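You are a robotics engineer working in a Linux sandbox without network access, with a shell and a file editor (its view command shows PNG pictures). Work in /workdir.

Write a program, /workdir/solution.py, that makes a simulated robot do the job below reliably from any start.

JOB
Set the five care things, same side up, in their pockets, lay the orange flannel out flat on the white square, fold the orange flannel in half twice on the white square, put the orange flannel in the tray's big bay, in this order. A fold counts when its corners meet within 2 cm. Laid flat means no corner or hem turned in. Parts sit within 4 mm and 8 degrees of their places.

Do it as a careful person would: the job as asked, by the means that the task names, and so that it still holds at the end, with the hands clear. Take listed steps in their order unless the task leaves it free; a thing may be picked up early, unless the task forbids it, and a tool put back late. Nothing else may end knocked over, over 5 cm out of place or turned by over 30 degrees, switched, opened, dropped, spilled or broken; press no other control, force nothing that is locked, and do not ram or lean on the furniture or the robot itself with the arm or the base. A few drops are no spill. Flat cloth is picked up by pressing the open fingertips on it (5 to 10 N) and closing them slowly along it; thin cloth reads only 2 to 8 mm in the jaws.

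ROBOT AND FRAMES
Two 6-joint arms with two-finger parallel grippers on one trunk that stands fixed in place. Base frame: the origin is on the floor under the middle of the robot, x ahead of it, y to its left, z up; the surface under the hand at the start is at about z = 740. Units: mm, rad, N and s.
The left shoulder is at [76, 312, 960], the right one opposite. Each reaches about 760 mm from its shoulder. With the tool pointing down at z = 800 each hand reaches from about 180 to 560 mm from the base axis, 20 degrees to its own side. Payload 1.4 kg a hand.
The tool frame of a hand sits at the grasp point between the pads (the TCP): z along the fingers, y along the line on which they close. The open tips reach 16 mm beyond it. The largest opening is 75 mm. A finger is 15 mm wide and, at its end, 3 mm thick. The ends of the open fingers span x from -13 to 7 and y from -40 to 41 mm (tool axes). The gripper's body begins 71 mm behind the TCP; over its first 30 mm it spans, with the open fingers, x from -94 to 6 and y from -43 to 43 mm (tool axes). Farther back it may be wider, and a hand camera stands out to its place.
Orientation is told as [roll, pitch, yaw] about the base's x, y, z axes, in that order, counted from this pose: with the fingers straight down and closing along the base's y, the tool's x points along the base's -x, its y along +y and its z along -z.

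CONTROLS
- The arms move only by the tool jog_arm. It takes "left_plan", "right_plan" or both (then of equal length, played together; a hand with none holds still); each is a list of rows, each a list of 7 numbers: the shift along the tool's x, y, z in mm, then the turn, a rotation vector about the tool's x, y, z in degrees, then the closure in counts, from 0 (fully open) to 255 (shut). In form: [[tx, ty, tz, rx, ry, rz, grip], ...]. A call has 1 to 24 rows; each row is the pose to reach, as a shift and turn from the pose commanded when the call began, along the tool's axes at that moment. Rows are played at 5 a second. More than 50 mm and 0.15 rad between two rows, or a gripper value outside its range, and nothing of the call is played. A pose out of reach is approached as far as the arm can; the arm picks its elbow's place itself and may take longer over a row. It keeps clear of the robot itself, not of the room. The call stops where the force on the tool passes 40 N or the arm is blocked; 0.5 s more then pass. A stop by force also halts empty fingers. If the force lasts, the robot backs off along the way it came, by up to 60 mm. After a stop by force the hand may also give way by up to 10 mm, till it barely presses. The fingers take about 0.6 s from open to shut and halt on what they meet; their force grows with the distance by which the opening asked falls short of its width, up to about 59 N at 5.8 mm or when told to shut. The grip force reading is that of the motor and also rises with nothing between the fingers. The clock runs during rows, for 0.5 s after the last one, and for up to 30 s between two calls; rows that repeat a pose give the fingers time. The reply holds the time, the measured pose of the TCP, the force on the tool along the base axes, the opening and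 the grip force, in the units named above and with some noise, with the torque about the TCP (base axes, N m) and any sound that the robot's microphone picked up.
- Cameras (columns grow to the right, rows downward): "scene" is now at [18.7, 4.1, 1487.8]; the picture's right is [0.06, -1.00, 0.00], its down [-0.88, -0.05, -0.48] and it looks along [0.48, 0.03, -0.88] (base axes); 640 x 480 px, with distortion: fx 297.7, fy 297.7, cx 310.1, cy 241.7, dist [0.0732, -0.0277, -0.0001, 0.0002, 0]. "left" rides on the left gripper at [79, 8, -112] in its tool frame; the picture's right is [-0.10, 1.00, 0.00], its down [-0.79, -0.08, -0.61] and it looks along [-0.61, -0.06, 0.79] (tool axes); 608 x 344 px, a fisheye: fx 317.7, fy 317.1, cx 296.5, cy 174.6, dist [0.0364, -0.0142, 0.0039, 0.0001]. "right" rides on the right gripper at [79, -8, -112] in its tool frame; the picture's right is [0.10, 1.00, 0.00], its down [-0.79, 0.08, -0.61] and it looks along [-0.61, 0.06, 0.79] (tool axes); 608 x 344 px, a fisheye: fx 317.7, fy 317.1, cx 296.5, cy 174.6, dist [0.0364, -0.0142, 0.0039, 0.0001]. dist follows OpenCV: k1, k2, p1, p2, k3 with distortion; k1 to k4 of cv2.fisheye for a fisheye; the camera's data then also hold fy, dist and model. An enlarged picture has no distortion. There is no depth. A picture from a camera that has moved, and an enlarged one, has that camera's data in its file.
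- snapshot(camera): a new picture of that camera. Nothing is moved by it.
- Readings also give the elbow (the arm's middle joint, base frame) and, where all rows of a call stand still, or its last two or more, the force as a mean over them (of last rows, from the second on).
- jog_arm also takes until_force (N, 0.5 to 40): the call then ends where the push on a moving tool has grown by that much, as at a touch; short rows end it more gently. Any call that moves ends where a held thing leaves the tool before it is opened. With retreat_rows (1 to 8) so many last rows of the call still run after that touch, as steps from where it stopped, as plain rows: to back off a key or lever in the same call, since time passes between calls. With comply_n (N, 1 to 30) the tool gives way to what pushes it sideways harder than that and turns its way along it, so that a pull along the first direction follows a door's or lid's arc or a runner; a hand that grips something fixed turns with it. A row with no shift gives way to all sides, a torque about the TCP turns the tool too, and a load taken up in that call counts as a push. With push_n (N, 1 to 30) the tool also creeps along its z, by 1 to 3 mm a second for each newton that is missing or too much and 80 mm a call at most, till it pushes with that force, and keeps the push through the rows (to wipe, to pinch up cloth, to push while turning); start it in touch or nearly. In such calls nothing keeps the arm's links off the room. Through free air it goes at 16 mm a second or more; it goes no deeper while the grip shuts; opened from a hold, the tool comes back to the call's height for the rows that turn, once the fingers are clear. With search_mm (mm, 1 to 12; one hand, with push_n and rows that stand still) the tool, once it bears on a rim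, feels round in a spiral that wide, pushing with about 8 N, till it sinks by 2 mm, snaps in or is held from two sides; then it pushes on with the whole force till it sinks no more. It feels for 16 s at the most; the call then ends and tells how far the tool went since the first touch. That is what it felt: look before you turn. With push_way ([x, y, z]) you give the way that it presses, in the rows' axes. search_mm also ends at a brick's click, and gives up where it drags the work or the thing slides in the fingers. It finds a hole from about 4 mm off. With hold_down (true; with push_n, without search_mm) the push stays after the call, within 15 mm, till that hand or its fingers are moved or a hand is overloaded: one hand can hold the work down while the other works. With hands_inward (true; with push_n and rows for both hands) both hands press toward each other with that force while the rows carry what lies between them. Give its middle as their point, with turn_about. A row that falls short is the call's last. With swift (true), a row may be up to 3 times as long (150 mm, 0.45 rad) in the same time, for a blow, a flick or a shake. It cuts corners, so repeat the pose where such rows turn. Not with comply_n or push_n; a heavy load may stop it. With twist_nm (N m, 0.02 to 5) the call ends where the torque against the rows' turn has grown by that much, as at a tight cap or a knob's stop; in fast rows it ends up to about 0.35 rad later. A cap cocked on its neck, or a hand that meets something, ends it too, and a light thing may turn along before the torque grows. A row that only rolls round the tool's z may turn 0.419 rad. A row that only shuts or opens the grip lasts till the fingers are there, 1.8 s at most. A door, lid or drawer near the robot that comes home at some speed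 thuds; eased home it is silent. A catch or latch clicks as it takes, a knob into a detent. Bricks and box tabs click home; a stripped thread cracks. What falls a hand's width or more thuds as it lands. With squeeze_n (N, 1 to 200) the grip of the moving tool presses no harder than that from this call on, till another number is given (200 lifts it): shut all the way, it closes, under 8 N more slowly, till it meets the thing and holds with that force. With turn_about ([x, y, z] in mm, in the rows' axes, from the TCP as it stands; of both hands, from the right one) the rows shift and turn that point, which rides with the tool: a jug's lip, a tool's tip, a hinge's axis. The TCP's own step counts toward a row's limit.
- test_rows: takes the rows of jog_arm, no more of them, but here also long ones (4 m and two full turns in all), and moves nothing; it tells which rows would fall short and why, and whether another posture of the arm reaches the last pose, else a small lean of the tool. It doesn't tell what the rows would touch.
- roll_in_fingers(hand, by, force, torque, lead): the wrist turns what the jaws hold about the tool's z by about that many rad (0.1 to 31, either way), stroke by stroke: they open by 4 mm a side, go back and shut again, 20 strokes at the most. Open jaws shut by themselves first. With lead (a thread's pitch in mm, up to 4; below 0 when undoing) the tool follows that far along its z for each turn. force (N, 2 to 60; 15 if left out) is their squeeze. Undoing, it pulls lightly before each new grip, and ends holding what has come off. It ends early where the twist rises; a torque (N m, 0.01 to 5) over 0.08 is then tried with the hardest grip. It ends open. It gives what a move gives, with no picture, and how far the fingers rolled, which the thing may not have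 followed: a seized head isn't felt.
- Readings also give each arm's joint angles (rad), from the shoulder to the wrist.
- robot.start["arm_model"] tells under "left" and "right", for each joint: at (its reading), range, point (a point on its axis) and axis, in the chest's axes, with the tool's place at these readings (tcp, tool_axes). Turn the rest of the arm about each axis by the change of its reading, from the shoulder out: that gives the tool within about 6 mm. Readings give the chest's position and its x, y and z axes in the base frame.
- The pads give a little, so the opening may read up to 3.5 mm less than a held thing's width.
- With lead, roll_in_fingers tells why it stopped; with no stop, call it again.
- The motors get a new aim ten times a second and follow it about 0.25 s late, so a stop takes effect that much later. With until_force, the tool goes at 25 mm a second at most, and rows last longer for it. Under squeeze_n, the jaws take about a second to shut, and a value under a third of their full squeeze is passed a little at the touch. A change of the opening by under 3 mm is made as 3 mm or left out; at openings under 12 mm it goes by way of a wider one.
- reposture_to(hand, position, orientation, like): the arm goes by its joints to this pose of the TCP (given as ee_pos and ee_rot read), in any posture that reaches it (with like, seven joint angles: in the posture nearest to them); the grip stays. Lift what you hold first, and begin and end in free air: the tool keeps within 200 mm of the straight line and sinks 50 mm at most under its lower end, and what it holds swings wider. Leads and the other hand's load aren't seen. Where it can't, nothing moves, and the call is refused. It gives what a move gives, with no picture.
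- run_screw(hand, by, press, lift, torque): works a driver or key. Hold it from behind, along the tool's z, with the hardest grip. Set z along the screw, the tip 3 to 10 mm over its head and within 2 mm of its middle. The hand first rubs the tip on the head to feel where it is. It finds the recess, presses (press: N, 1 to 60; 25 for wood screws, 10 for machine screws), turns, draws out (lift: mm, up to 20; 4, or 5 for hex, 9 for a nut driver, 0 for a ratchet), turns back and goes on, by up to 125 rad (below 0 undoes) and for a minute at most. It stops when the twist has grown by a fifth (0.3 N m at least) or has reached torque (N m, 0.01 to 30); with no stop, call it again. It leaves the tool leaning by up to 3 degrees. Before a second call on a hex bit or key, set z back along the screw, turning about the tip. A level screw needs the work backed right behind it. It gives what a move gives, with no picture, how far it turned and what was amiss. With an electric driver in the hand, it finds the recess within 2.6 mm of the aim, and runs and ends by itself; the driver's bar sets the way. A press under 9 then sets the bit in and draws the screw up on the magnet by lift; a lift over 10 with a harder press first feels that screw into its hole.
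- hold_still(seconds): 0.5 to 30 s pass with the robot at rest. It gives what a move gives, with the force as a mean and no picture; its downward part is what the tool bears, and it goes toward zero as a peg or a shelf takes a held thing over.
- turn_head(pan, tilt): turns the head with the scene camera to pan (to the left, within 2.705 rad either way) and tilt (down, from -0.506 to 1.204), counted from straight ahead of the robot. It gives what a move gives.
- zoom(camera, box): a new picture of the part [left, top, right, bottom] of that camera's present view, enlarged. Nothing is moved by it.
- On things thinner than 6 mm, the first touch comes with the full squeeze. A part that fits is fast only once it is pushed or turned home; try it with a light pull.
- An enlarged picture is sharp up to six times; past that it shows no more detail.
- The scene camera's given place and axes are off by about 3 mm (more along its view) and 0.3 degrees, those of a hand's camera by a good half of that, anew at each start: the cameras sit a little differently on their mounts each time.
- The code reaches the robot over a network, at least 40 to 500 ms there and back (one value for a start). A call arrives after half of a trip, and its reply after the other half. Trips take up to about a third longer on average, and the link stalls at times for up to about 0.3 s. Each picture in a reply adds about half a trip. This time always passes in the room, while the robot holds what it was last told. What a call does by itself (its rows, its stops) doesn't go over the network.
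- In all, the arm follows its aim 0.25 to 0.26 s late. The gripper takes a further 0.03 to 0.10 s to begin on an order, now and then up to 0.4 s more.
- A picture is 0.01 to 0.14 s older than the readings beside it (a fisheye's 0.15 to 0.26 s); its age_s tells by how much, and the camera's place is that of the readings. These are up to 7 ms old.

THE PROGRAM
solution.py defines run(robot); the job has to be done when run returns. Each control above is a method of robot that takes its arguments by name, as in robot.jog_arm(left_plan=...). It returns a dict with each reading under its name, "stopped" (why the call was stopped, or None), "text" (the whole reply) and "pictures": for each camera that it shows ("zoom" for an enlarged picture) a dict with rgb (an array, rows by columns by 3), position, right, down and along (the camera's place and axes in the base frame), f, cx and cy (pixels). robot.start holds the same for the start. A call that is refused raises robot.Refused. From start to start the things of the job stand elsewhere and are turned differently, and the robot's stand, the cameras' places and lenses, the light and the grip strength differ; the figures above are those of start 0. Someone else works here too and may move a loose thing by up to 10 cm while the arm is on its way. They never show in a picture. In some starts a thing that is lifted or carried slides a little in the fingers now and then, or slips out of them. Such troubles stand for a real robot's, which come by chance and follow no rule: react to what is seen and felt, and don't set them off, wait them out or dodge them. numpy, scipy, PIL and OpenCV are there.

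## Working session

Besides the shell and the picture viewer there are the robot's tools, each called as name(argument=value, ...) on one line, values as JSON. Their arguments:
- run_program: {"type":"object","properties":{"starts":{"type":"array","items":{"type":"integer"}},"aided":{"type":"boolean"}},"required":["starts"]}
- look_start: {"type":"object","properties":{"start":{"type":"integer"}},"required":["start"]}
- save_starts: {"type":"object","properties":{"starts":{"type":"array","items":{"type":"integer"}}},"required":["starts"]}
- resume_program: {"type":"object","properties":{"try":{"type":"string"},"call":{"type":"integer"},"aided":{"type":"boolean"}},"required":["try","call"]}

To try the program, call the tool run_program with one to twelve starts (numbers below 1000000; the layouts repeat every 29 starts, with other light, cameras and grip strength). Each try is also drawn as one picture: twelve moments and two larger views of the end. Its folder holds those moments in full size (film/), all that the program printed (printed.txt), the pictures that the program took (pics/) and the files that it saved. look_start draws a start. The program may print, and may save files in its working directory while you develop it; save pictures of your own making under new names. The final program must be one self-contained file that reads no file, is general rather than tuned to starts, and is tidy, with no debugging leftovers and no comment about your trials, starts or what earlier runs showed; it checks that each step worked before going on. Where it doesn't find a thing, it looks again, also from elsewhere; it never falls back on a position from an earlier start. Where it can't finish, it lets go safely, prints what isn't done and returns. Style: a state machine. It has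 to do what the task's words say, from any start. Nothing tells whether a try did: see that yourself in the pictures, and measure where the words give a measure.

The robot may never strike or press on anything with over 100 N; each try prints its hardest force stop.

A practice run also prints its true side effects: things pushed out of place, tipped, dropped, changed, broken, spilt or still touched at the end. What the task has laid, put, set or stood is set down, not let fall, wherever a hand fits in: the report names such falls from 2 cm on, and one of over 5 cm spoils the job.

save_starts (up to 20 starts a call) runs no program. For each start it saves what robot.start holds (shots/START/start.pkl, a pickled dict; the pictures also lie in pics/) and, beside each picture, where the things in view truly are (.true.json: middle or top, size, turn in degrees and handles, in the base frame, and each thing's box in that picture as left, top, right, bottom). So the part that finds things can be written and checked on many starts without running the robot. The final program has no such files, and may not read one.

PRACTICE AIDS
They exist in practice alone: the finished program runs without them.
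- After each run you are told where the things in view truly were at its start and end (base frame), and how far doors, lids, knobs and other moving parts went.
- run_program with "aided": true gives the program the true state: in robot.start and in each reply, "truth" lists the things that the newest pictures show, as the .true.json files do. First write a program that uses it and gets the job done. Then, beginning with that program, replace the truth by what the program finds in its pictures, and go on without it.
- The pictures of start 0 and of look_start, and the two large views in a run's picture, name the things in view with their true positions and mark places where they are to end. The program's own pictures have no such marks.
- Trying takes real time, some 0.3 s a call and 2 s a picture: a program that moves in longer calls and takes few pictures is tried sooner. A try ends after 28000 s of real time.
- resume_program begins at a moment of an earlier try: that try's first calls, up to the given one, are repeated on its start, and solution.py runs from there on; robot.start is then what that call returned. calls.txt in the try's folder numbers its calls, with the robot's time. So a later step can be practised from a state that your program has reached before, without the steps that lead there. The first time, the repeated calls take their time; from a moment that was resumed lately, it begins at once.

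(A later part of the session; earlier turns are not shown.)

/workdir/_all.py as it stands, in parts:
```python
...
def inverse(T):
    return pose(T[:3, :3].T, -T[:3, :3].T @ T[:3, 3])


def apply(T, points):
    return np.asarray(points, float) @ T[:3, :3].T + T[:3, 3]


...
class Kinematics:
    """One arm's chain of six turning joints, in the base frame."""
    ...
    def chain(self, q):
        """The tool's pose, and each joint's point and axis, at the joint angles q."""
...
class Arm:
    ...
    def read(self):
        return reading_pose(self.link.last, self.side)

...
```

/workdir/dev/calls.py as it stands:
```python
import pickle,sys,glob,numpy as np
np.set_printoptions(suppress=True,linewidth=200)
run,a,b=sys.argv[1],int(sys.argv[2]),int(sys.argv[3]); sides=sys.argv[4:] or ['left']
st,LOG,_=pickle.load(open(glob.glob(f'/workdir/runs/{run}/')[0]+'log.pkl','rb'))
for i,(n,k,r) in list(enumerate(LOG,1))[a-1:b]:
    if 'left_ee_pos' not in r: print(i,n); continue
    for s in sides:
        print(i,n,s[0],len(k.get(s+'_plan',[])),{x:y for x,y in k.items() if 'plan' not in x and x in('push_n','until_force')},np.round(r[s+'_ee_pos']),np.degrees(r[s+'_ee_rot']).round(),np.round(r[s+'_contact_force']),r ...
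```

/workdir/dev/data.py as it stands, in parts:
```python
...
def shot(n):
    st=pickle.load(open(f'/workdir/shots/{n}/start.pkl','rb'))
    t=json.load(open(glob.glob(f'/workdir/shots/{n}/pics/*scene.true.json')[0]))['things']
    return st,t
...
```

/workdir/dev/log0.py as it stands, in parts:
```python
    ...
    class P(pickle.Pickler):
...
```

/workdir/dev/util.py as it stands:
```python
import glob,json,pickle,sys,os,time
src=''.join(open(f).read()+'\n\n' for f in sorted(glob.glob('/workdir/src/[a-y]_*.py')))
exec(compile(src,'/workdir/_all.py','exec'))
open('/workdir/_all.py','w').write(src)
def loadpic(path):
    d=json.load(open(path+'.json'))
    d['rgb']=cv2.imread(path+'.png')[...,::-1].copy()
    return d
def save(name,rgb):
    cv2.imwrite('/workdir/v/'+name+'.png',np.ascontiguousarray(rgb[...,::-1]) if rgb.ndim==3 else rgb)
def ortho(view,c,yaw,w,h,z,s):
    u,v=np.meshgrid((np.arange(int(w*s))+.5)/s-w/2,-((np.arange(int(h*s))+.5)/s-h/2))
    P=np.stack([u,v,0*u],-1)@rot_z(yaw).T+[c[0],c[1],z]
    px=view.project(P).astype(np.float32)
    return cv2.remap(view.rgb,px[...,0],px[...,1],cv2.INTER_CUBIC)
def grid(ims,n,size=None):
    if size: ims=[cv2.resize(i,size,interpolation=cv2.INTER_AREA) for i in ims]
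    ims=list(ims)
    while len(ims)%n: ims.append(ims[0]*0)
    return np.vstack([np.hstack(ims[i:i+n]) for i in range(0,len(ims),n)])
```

View /workdir/v/o.png

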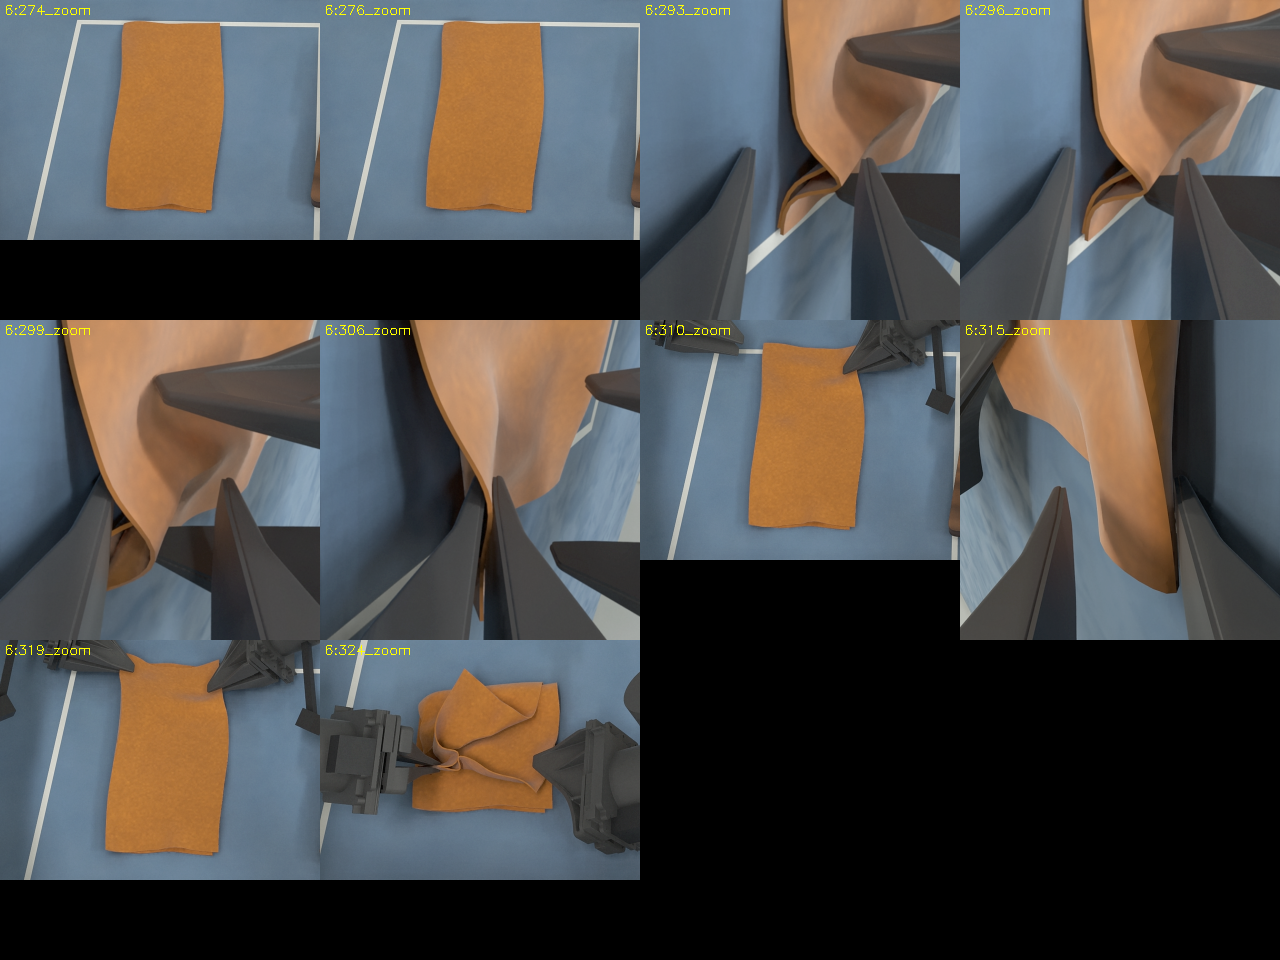

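```bash
cd /workdir && ls runs/123_start6/film; tail -14 runs/123_start6/calls.txt | cut -c1-150; python3 dev/calls.py 123_start6 38 52 | cut -c1-220
```

```text
00_509s.png
01_509s.png
02_509s.png
03_537s.png
04_537s.png
05_562s.png
06_562s.png
07_574s.png
08_574s.png
09_605s.png
10_605s.png
11_605s.png
269 570.2 s zoom
270 572.5 s jog_arm
271 574.0 s jog_arm
272 574.2 s snapshot
273 574.5 s zoom
274 580.8 s jog_arm
275 586.3 s jog_arm
276 589.8 s jog_arm
277 591.3 s jog_arm
278 591.5 s zoom
279 594.5 s jog_arm
280 600.1 s jog_arm
281 603.8 s jog_arm
282 604.7 s reposture_to
38 jog_arm l 11 {'push_n': 2} [496. 267. 763.] [-62.   1.   4.] [3. 4. 2.] 26.2 
39 snapshot
40 zoom
41 jog_arm l 7 {} [498. 271. 756.] [-62.   0.   4.] [-3. -2.  2.] 2.4 
42 jog_arm l 4 {} [500. 280. 758.] [-62.   0.   4.] [-4. -3.  2.] 2.4 
43 snapshot
44 zoom
45 jog_arm l 24 {} [423. 272. 837.] [-48. -63. -36.] [ 2.  0. -1.] 2.4 
46 jog_arm l 24 {} [325. 259. 812.] [  22.  -58. -102.] [ 1. -0.  0.] 2.4 
47 jog_arm l 14 {} [298. 252. 766.] [  26.  -43. -112.] [-0. -1.  2.] 2.4 
48 jog_arm l 4 {} [299. 256. 764.] [  26.  -43. -112.] [-1. -4.  2.] 2.4 
49 zoom
50 jog_arm l 10 {} [300. 271. 776.] [  25.  -40. -111.] [ 0.  0. -1.] 22.8 
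51 jog_arm l 0 {} [301. 271. 776.] [  25.  -40. -111.] [-0. -0. -1.] 22.8 
52 jog_arm l 0 {} [301. 271. 776.] [  25.  -40. -111.] [ 0. -0.  0.] 22.8 
```

View /workdir/runs/123_start6/pics/324_zoom.png

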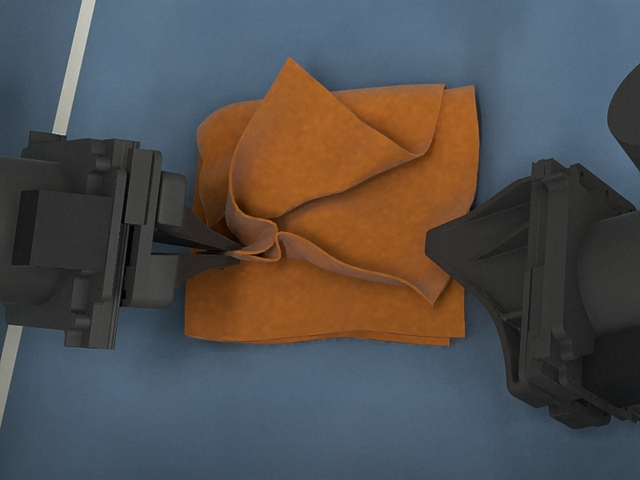

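View /workdir/runs/123_start6/pics/319_zoom.png

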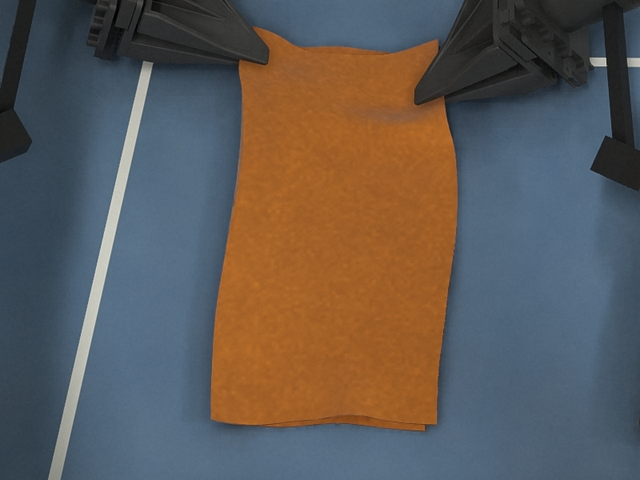

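```bash
cd /workdir && python3 dev/calls.py 123_start6 20 52 r | grep jog | cut -c1-220; cat dev/calls.py
```

```text
import pickle,sys,glob,numpy as np
np.set_printoptions(suppress=True,linewidth=200)
run,a,b=sys.argv[1],int(sys.argv[2]),int(sys.argv[3]); sides=sys.argv[4:] or ['left']
st,LOG,_=pickle.load(open(glob.glob(f'/workdir/runs/{run}/')[0]+'log.pkl','rb'))
for i,(n,k,r) in list(enumerate(LOG,1))[a-1:b]:
    if 'left_ee_pos' not in r: print(i,n); continue
    for s in sides:
        print(i,n,s[0],len(k.get(s+'_plan',[])),{x:y for x,y in k.items() if 'plan' not in x and x in('push_n','until_force')},np.round(r[s+'_ee_pos']),np.degrees(r[s+'_ee_rot']).round(),np.round(r[s+'_contact_force']),r[s+'_opening'],r['stopped'] or '')Traceback (most recent call last):
  File "/workdir/dev/calls.py", line 8, in <module>
    print(i,n,s[0],len(k.get(s+'_plan',[])),{x:y for x,y in k.items() if 'plan' not in x and x in('push_n','until_force')},np.round(r[s+'_ee_pos']),np.degrees(r[s+'_ee_rot']).round(),np.round(r[s+'_contact_force']),r[s+'_opening'],r['stopped'] or '')
                                                                                                                                    ~^^^^^^^^^^^^^
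KeyError: 'r_ee_pos'
```

View /workdir/runs/123_start6/pics/306_zoom.png

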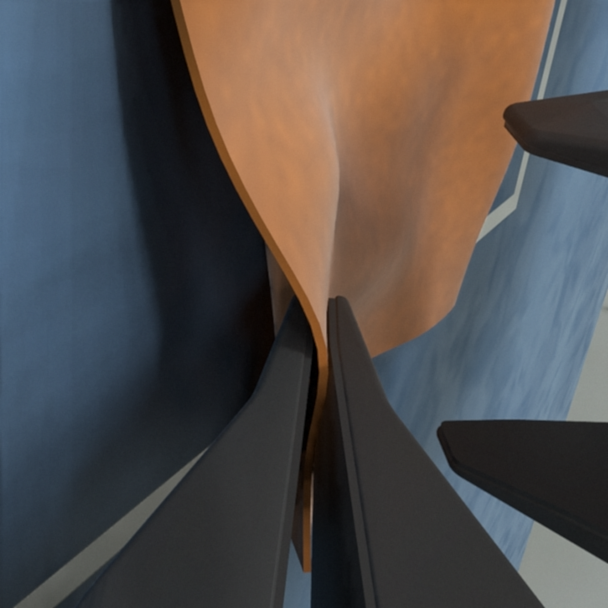

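```bash
cd /workdir && python3 dev/calls.py 123_start6 20 52 right | grep jog | cut -c1-220; python3 dev/calls.py 108_start6 244 266 right | grep jog | cut -c1-220
```

```text
22 jog_arm r 9 {'push_n': 2} [470. 158. 771.] [65. -5.  6.] [-2. -4.  4.] 25.8 
25 jog_arm r 0 {} [470. 158. 771.] [65. -5.  6.] [-2. -3.  5.] 25.8 
26 jog_arm r 7 {} [473. 155. 762.] [64. -5.  6.] [-0.  0.  2.] 2.4 
27 jog_arm r 0 {} [473. 155. 762.] [65. -5.  6.] [-1.  0.  3.] 2.4 
28 jog_arm r 7 {} [472. 155. 777.] [64. -4.  6.] [ 2.  2. -2.] 2.4 
32 jog_arm r 3 {} [472. 156. 762.] [64. -4.  6.] [-3. -3.  2.] 2.4 
33 jog_arm r 0 {} [472. 156. 762.] [64. -4.  6.] [-1. -1.  3.] 2.4 
36 jog_arm r 0 {} [472. 156. 762.] [64. -4.  6.] [-1. -1.  3.] 2.4 
37 jog_arm r 0 {'push_n': 2} [472. 156. 762.] [65. -4.  6.] [-1. -2.  2.] 2.4 
38 jog_arm r 0 {'push_n': 2} [472. 156. 762.] [65. -4.  6.] [-0. -1.  4.] 2.4 
41 jog_arm r 0 {} [472. 156. 762.] [65. -4.  6.] [-1. -1.  4.] 2.4 
42 jog_arm r 0 {} [473. 157. 762.] [65. -5.  6.] [-0. -0.  2.] 2.4 
45 jog_arm r 24 {} [412. 154. 828.] [ 46. -57.  44.] [ 3.  3. -1.] 2.0 
46 jog_arm r 24 {} [327. 151. 810.] [-61. -30. 170.] [0. 1. 1.] 2.0 
47 jog_arm r 14 {} [302. 151. 776.] [ -65.   -1. -176.] [-0.  1.  1.] 2.0 
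48 jog_arm r 4 {} [302. 149. 776.] [ -65.   -1. -176.] [0. 4. 1.] 2.0 
50 jog_arm r 10 {} [306. 126. 784.] [ -64.   -1. -177.] [ 1.  0. -2.] 22.4 
51 jog_arm r 24 {} [ 464. -404.  871.] [-13. -24.  48.] [ 1. -1. -1.] 22.4 
52 jog_arm r 15 {} [ 227. -571.  957.] [  0.  -3. -31.] [-1.  1. -1.] 22.4 
245 jog_arm r 15 {'push_n': 2} [478. 164. 772.] [65. -5.  6.] [ -2. -11.   5.] 27.5 
248 jog_arm r 0 {} [477. 166. 773.] [65. -5.  6.] [ 4. -5.  4.] 27.9 
249 jog_arm r 7 {} [479. 162. 762.] [64. -4.  5.] [1. 0. 1.] 3.1 
252 jog_arm r 0 {} [479. 162. 762.] [65. -4.  6.] [ 1. -0.  2.] 3.1 
253 jog_arm r 0 {} [479. 162. 762.] [65. -4.  6.] [0. 0. 2.] 3.1 
254 jog_arm r 0 {'push_n': 2} [479. 162. 762.] [65. -4.  6.] [ 1. -1.  2.] 3.1 
255 jog_arm r 0 {'push_n': 2} [479. 162. 762.] [65. -4.  6.] [ 1. -0.  1.] 3.1 
256 jog_arm r 0 {} [479. 162. 762.] [65. -4.  6.] [0. 0. 1.] 3.1 
261 jog_arm r 24 {} [371. 159. 860.] [-12. -77. 108.] [ 2.  2. -1.] 3.1 
263 jog_arm r 24 {} [288. 159. 814.] [-69. -26. 175.] [0. 0. 1.] 3.1 
264 jog_arm r 15 {} [268. 166. 779.] [ -59.   -1. -172.] [-1. -1.  2.] 3.1 
```

```bash
cd /workdir && cat > dev/t15.py <<'EOF'
exec(open('/workdir/dev/data.py').read())
st,LOG,_=pickle.load(open(glob.glob('/workdir/runs/123_start6/')[0]+'log.pkl','rb'))
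s0,t=shot(6); k=Kinematics(s0,'right')
print(apply(inverse(k.home),k.points).round(), apply(inverse(k.home),k.wrist).round())
for i in (22,26,45,46,47,50):
    q=np.array(LOG[i-1][2]['right_joint angles'])[k.used]; T,P,A=k.chain(q); print(i,np.degrees(q).round(),(P[2:]-[0,0,740]).round().tolist(), (apply(T@inverse(k.home),k.wrist)-[0,0,740]).round())
EOF
python3 dev/t15.py; python3 - <<'EOF'
import cv2,numpy as np
a=cv2.imread('/workdir/runs/123_start6/film/07_574s.png'); b=cv2.imread('/workdir/runs/123_start6/film/11_605s.png'); print(a.shape)
cv2.imwrite('/workdir/v/o.png',np.hstack([a,b]))
EOF
```

```text
[[ 212.  144.   41.]
 [ 195.  134.    0.]
 [ 176.  122. -263.]
 [ -44.   -0. -240.]
 [ -79.  -19. -166.]
 [ -44.   -0. -131.]] [ -44.   -0. -166.]
22 [34. 79. 52.  2. 39. 49.] [[292.0, -144.0, 270.0], [478.0, -19.0, 155.0], [546.0, 26.0, 134.0], [522.0, 43.0, 90.0]] [524.  12. 105.]
26 [34. 81. 50.  2. 39. 49.] [[294.0, -145.0, 263.0], [480.0, -21.0, 147.0], [548.0, 24.0, 125.0], [523.0, 40.0, 81.0]] [525.   9.  96.]
45 [ 40.  53.  87. -14.  41.  -3.] [[238.0, -152.0, 378.0], [395.0, -22.0, 230.0], [459.0, 31.0, 220.0], [439.0, 49.0, 175.0]] [441.  17. 188.]
46 [ 52.  42. 120. -40.  52. -78.] [[182.0, -145.0, 416.0], [263.0, -43.0, 200.0], [315.0, 23.0, 194.0], [299.0, 38.0, 146.0]] [302.   6. 161.]
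47 [  55.   51.  125.  -56.   55. -108.] [[190.0, -116.0, 385.0], [233.0, -55.0, 144.0], [282.0, 14.0, 140.0], [268.0, 29.0, 92.0]] [270.  -3. 106.]
50 [  52.   47.  131.  -54.   54. -110.] [[189.0, -132.0, 401.0], [233.0, -75.0, 159.0], [284.0, -9.0, 151.0], [269.0, 6.0, 103.0]] [271. -26. 118.]
(400, 640, 3)
```

View /workdir/v/o.png

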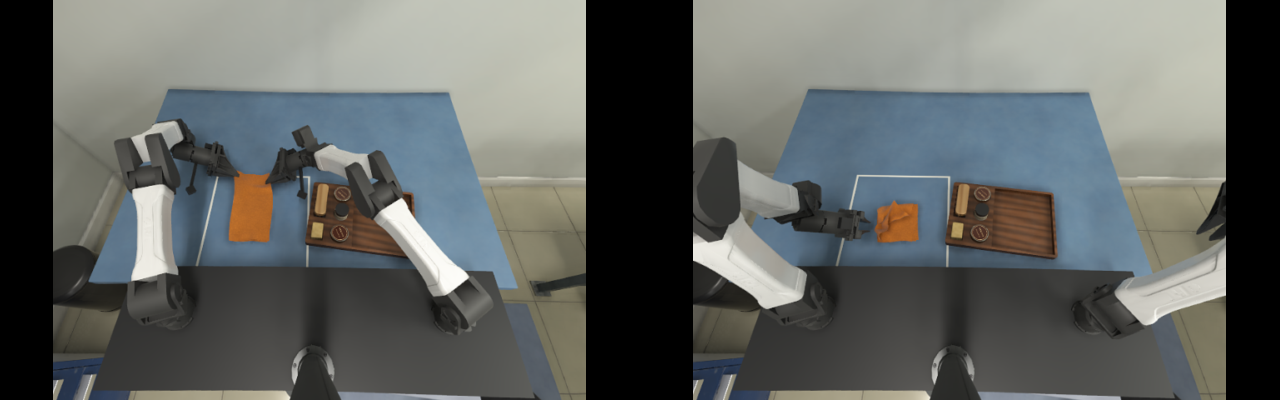

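```bash
cd /workdir && python3 - <<'EOF'
import pickle
st,LOG,_=pickle.load(open('runs/123_start6/log.pkl','rb'))
for i in (47,48,50,51): print(i,LOG[i-1][2]['text'][:700].replace('\n',' | ')); print()
print(LOG[49][1])
EOF
```

```text
47 time_s: 589.8 | left_ee_pos: [298.4, 252.4, 766.4] | left_ee_rot: [0.457, -0.744, -1.949] | left_contact_force: [-0.1, -1.2, 1.8] | left_mean force: [-0.22, -1.17, 2.1] | left_ft_torque: [-0.04, 0.04, 0.01] | left_opening: 2.4 | left_grasp_force: 57.3 | left_joint angles: [-0.218, 0.302, 0.0, 2.676, 0.129, 0.723, -1.97] | left_elbow: [156.0, 321.0, 1212.0] | right_ee_pos: [302.3, 150.6, 775.8] | right_ee_rot: [-1.136, -0.016, -3.075] | right_contact_force: [-0.2, 1.3, 1.3] | right_mean force: [-0.1, 1.02, 1.37] | right_ft_torque: [0.0, 0.02, -0.06] | right_opening: 2.0 | right_grasp_force: 11.5 | right_joint angles: [0.956, 0.894, 0.0, 2.187, -0.97, 0.956, -1.885] | right_elbow: [190.0, -115.1, 1125.0] | left joints allow a turn

48 time_s: 591.3 | left_ee_pos: [298.7, 256.2, 763.9] | left_ee_rot: [0.462, -0.758, -1.951] | left_contact_force: [-0.6, -4.0, 1.6] | left_mean force: [-0.9, -5.05, 1.87] | left_ft_torque: [-0.09, 0.02, 0.04] | left_opening: 2.4 | left_grasp_force: 57.7 | left_joint angles: [-0.244, 0.332, 0.0, 2.66, 0.148, 0.707, -2.007] | left_elbow: [163.1, 326.1, 1209.9] | right_ee_pos: [301.9, 148.6, 775.5] | right_ee_rot: [-1.138, -0.01, -3.075] | right_contact_force: [0.4, 4.3, 1.4] | right_mean force: [0.42, 4.1, 1.43] | right_ft_torque: [0.0, 0.09, -0.05] | right_opening: 2.0 | right_grasp_force: 11.8 | right_joint angles: [0.955, 0.894, 0.0, 2.197, -0.983, 0.956, -1.89] | right_elbow: [190.1, -115.7, 1124.8] | left joints allow a turn ab

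50 time_s: 594.5 | left_ee_pos: [300.3, 270.7, 775.5] | left_ee_rot: [0.443, -0.703, -1.937] | left_contact_force: [0.0, 0.1, -0.7] | left_ft_torque: [0.01, -0.02, 0.02] | left_opening: 22.8 | left_grasp_force: 0.1 | left_joint angles: [-0.276, 0.257, 0.0, 2.639, 0.257, 0.759, -2.051] | left_elbow: [144.0, 324.0, 1215.2] | left hand out of reach, approached as far as the arm can: row 8 (row 8: joint 6 at its end (1 is at the shoulder); short by 10.0 mm and 0.0 rad) | right_ee_pos: [305.5, 125.7, 784.4] | right_ee_rot: [-1.115, -0.017, -3.088] | right_contact_force: [0.9, 0.4, -2.4] | right_ft_torque: [0.04, -0.02, -0.03] | right_opening: 22.4 | right_grasp_force: 0.0 | right_joint angles: [0.916, 0.817, 0.0, 2.278, -0.946, 0.

51 time_s: 600.1 | left_ee_pos: [300.6, 270.9, 775.7] | left_ee_rot: [0.443, -0.703, -1.937] | left_contact_force: [-0.5, -0.5, -0.9] | left_ft_torque: [-0.03, 0.0, -0.01] | left_opening: 22.8 | left_grasp_force: 0.1 | left_joint angles: [-0.276, 0.257, 0.0, 2.637, 0.257, 0.759, -2.053] | left_elbow: [144.0, 324.0, 1215.2] | right_ee_pos: [464.1, -404.4, 871.0] | right_ee_rot: [-0.229, -0.419, 0.834] | right_contact_force: [0.9, -0.6, -0.9] | right_ft_torque: [0.02, -0.06, 0.03] | right_opening: 22.4 | right_grasp_force: 0.0 | right_joint angles: [-0.267, 0.358, 0.0, 1.873, 0.506, 1.318, -1.0] | right_elbow: [167.8, -330.0, 1207.0] | right joints allow a turn about the tool's z of: [3.142, -1.047] | chest position: [0.0, -0.0, 96

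{'right_plan': [[-0.049, -1.789, -0.893, 0.0, 0.0, 0.0, 227.8], [-0.099, -3.578, -1.785, 0.0, 0.0, 0.0, 207.4], [-0.148, -5.367, -2.678, 0.0, 0.0, 0.0, 187.0], [-0.173, -6.262, -3.124, 0.0, 0.0, 0.0, 180.2], [-0.173, -6.262, -3.124, 0.0, 0.0, 0.0, 180.2], [-0.173, -6.262, -9.124, 0.0, 0.0, 0.0, 180.2], [-0.173, -6.262, -16.124, 0.0, 0.0, 0.0, 180.2], [-0.173, -6.262, -24.124, 0.0, 0.0, 0.0, 180.2], [-0.247, -8.946, -34.463, 0.0, 0.0, 0.0, 180.2], [-0.618, -22.364, -47.157, 0.0, 0.0, 0.0, 180.2]], 'left_plan': [[-1.283, 0.663, -1.384, 0.0, 0.0, 0.0, 227.8], [-2.566, 1.325, -2.768, 0.0, 0.0, 0.0, 207.4], [-3.849, 1.988, -4.152, 0.0, 0.0, 0.0, 187.0], [-4.49, 2.319, -4.844, 0.0, 0.0, 0.0, 180.2], [-4.49, 2.319, -4.844, 0.0, 0.0, 0.0, 180.2], [-4.49, 2.319, -10.844, 0.0, 0.0, 0.0, 180.2], [-4.49, 2.319, -17.844, 0.0, 0.0, 0.0, 180.2], [-4.49, 2.319, -25.844, 0.0, 0.0, 0.0, 180.2], [-6.414, 3.313, -36.92, 0.0, 0.0, 0.0, 180.2], [-16.035, 8.281, -53.3, 0.0, 0.0, 0.0, 180.2]]}
```

```bash
cd /workdir && python3 - <<'EOF'
import pickle
st,LOG,_=pickle.load(open('runs/123_start6/log.pkl','rb'))
for i,(n,k,r) in enumerate(LOG,1):
    if i>24 and 'right_opening' in r: print(i,n,{a:b for a,b in k.items() if 'plan' not in a and 'way' not in a},[x[6] for x in k.get('right_plan',[])][-2:],r['right_opening'],r['right_grasp_force'],r['left_opening'],r['left_grasp_force'])
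st,LOG,_=pickle.load(open('runs/108_start6/log.pkl','rb'))
for i,(n,k,r) in enumerate(LOG,1):
    if (i>247 or 200<i<212) and 'right_opening' in r: print(i,n,{a:b for a,b in k.items() if 'plan' not in a and 'way' not in a},[x[6] for x in k.get('right_plan',[])][-2:],r['right_opening'],r['right_grasp_force'],r['left_opening'],r['left_grasp_force'])
EOF
```

```text
25 jog_arm {} [] 25.8 0.1 54.4 0.1
26 jog_arm {'squeeze_n': 200} [255.0, 255.0] 2.4 13.8 54.4 0.0
27 jog_arm {} [] 2.4 14.0 54.4 0.0
28 jog_arm {} [255.0, 255.0] 2.4 13.1 54.4 0.0
32 jog_arm {} [255.0, 255.0] 2.4 13.2 54.4 0.0
33 jog_arm {} [] 2.4 13.3 26.5 0.2
36 jog_arm {} [] 2.4 13.2 26.5 0.1
37 jog_arm {'push_n': 2} [] 2.4 13.3 26.2 0.0
38 jog_arm {'push_n': 2} [] 2.4 13.5 26.2 0.2
41 jog_arm {'squeeze_n': 200} [] 2.4 13.5 2.4 57.0
42 jog_arm {} [] 2.4 13.5 2.4 56.7
45 jog_arm {} [255.0, 255.0] 2.0 10.6 2.4 57.7
46 jog_arm {} [255.0, 255.0] 2.0 11.0 2.4 56.8
47 jog_arm {} [255.0, 255.0] 2.0 11.5 2.4 57.3
48 jog_arm {} [255.0, 255.0] 2.0 11.8 2.4 57.7
50 jog_arm {} [180.2, 180.2] 22.4 0.0 22.8 0.1
51 jog_arm {} [180.2, 180.2] 22.4 0.0 22.8 0.1
52 jog_arm {} [180.2, 180.2] 22.4 0.1 22.8 0.0
53 reposture_to {'hand': 'right', 'position': [223.31743545397285, -570.4957352304451, 954.2809847162013], 'orientation': [0.011594319291914124, -0.058630074644240526, -0.5526392323421185], 'like': [-0.976, 0.283, 0.0, 1.583, 1.225, 1.539, -0.436]} [] 22.4 0.0 22.8 0.0
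202 jog_arm {} [255.0, 255.0] 2.4 27.1 2.0 56.7
204 jog_arm {} [255.0, 255.0] 2.4 27.1 2.0 57.5
205 jog_arm {} [255.0, 255.0] 2.4 27.4 2.0 56.8
206 jog_arm {} [255.0, 255.0] 2.4 27.0 2.0 57.1
207 jog_arm {} [153.0, 153.0] 30.3 0.0 30.3 0.1
208 jog_arm {} [153.0, 153.0] 30.6 0.1 30.3 0.1
209 jog_arm {} [] 30.6 0.1 30.3 0.1
210 reposture_to {'hand': 'left', 'position': [224.40369879384838, 567.6431666087238, 957.0288968597637], 'orientation': [-0.00032882486886087747, -0.008138727672788448, 0.6074437076471151], 'like': [-0.972, 0.305, 0.0, 1.553, 1.269, 1.564, -0.354]} [] 30.6 0.1 30.3 0.1
211 jog_arm {} [153.0, 153.0] 30.6 0.1 30.3 0.0
248 jog_arm {} [] 27.9 0.0 51.0 0.0
249 jog_arm {'squeeze_n': 200} [255.0, 255.0] 3.1 8.3 51.0 0.0
252 jog_arm {} [] 3.1 8.0 51.3 0.1
253 jog_arm {} [] 3.1 8.3 24.5 0.1
254 jog_arm {'push_n': 2} [] 3.1 8.2 24.1 0.0
255 jog_arm {'push_n': 2} [] 3.1 7.4 24.1 0.0
256 jog_arm {'squeeze_n': 200} [] 3.1 8.7 2.4 8.5
261 jog_arm {} [255.0, 255.0] 3.1 6.7 2.4 7.2
263 jog_arm {} [255.0, 255.0] 3.1 7.4 2.4 7.5
264 jog_arm {} [255.0, 255.0] 3.1 7.2 2.4 7.1
267 jog_arm {} [180.2, 180.2] 20.1 0.1 23.1 0.1
```

```bash
cd /workdir && python3 - <<'EOF'
import pickle,glob
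for d in ['108_start6','108_start4','108_start15','108_start13','095_start15','106_start15','107_start15','117_start13','118_start13','119_start13','120_start13','121_start13','122_start6']:
    st,LOG,_=pickle.load(open(f'runs/{d}/log.pkl','rb')); last=st; out=[]
    for i,(n,k,r) in enumerate(LOG,1):
        if 'left_opening' not in r: continue
        for s in ('left','right'):
            g=[x[6] for x in k.get(s+'_plan',[])]
            if g and g[-1]==255 and (last[s+'_opening']>r[s+'_opening']+0.7 or 'squeeze_n' in k) and (r[s+'_opening']<12 or d=='108_start6'):
                out.append(f"{i}{s[0]} sq{k.get('squeeze_n')} {last[s+'_opening']}>{r[s+'_opening']} n{len(g)}/{sum(x==255 for x in g)} F={r[s+'_grasp_force']}{' STOP' if r['stopped'] else ''}")
        last=r
    print(d,' | '.join(out))
EOF
grep -n squeeze src/j_porter.py
```

```text
108_start6 46r sq24 71.1>47.9 n8/6 F=21.9 | 68l sq24 75.1>52.4 n8/6 F=21.6 | 89r sq24 74.8>52.4 n8/6 F=20.0 | 123l sq24 57.5>35.7 n8/6 F=21.7 | 148l sq24 63.6>41.8 n8/6 F=21.0 | 198l sq200 54.7>2.0 n17/3 F=56.9 | 198r sq200 55.1>2.4 n17/3 F=26.9 | 249r sq200 27.9>3.1 n7/3 F=8.3 | 256l sq200 24.1>2.4 n7/3 F=8.5
108_start4 236r sq200 55.1>10.9 n17/3 F=2.1 STOP | 239l sq200 13.6>7.5 n6/3 F=0.1 STOP | 239r sq200 10.9>4.8 n6/3 F=0.1 STOP | 242l sq200 6.5>2.4 n4/3 F=51.0 | 242r sq200 4.8>2.0 n4/3 F=51.0 | 293r sq200 27.5>1.7 n7/3 F=51.3 | 301l sq200 23.5>0.0 n7/3 F=39.5
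108_start15 383l sq200 13.6>2.4 n6/3 F=20.9 | 383r sq200 12.9>2.0 n6/3 F=56.0 | 433r sq200 27.5>3.7 n7/3 F=14.6 | 441l sq200 24.1>2.0 n7/3 F=55.5
108_start13 124r sq24 75.0>0.0 n8/6 F=42.4 | 306l sq200 54.5>6.7 n17/3 F=1.0 STOP | 306r sq200 55.1>7.0 n17/3 F=4.4 STOP | 309l sq200 6.7>2.3 n4/3 F=56.2 | 309r sq200 6.8>2.3 n4/3 F=56.4 | 363r sq200 27.7>1.7 n7/3 F=56.1 | 371l sq200 23.8>2.3 n7/3 F=56.1
095_start15 65l sq200 13.9>2.4 n6/3 F=55.9 | 65r sq200 13.6>2.0 n6/3 F=55.7
106_start15 
107_start15 
117_start13 8l sq200 49.8>6.3 n16/3 F=23.2 | 11l sqNone 6.3>2.7 n4/4 F=56.2
118_start13 8l sq200 55.7>7.4 n17/3 F=51.1 | 11l sqNone 7.4>5.9 n4/4 F=41.5
119_start13 8l sq200 49.8>2.1 n16/3 F=43.6
120_start13 8l sq200 55.7>3.4 n17/3 F=55.7
121_start13 8l sq200 51.7>3.0 n16/3 F=25.5
122_start6 22r sq200 25.8>1.7 n7/3 F=57.2
49:        arm.set_opening(0, 3, 5, squeeze_n=self.SQUEEZE)
```

```bash
cd /workdir; ls; ls src dev; wc -l src/*.py; cat dev/mk.sh; cat dev/c2.py
```

```text
__pycache__
_all.py
dev
pics
runs
shots
solution.py
src
start0
v
dev:
c1.py
c2.py
c3.py
c4.py
cal.pkl
calls.py
classic_folder.py
cn.sh
cs.sh
data.py
dry.py
e10.py
e11.py
e12.py
e2.py
e3.py
e4.py
e5.py
e6.py
e7.py
e8.py
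e9.py
exp_head.py
fake.py
handfit.py
l1.py
l2.py
l3.py
l4.py
l5.py
l6.py
l7.py
log0.py
logger.py
m.sh
main.py
mk.sh
multi.py
n.sh
nt.sh
old_folder.py
old_kin.py
page_folder.py
peek.py
pinch2_folder.py
plan_all.py
rot.py
shape.py
show.py
show2.py
spin_folder.py
t1.py
t10.py
t11.py
t12.py
t13.py
t14.py
t15.py
t2.py
t3.py
t4.py
t5.py
t6.py
t7.py
t8.py
t9.py
tent_folder.py
things.py
trace.py
util.py
walls.py
x1.py
zip_folder.py

src:
a_geom.py
b_kin.py
c_edges.py
d_shapes.py
e_arm.py
f_scene.py
g_plan.py
h_survey.py
i_hands.py
j_porter.py
k_flannel.py
l_scoop.py
m_folder.py
z_main.py
   117 src/a_geom.py
    79 src/b_kin.py
   174 src/c_edges.py
   122 src/d_shapes.py
   290 src/e_arm.py
   177 src/f_scene.py
   369 src/g_plan.py
   123 src/h_survey.py
   174 src/i_hands.py
   213 src/j_porter.py
   104 src/k_flannel.py
   126 src/l_scoop.py
   334 src/m_folder.py
   114 src/z_main.py
  2516 total
#!/bin/bash
cd /workdir; (for f in src/[a-y]_*.py; do cat $f; echo; echo; done; for f in "$@"; do cat $f; echo; done) > solution.py
python3 -m py_compile solution.py
@guarded
def run(robot):
    j=resume_any(robot,'108_*/ck_turned.pkl'); f=j.folder; FILM.append(1)
    fl=f.look(); f.fold_again(fl,34); j.hands.park(); f.look(); checkpoint('f2')
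```

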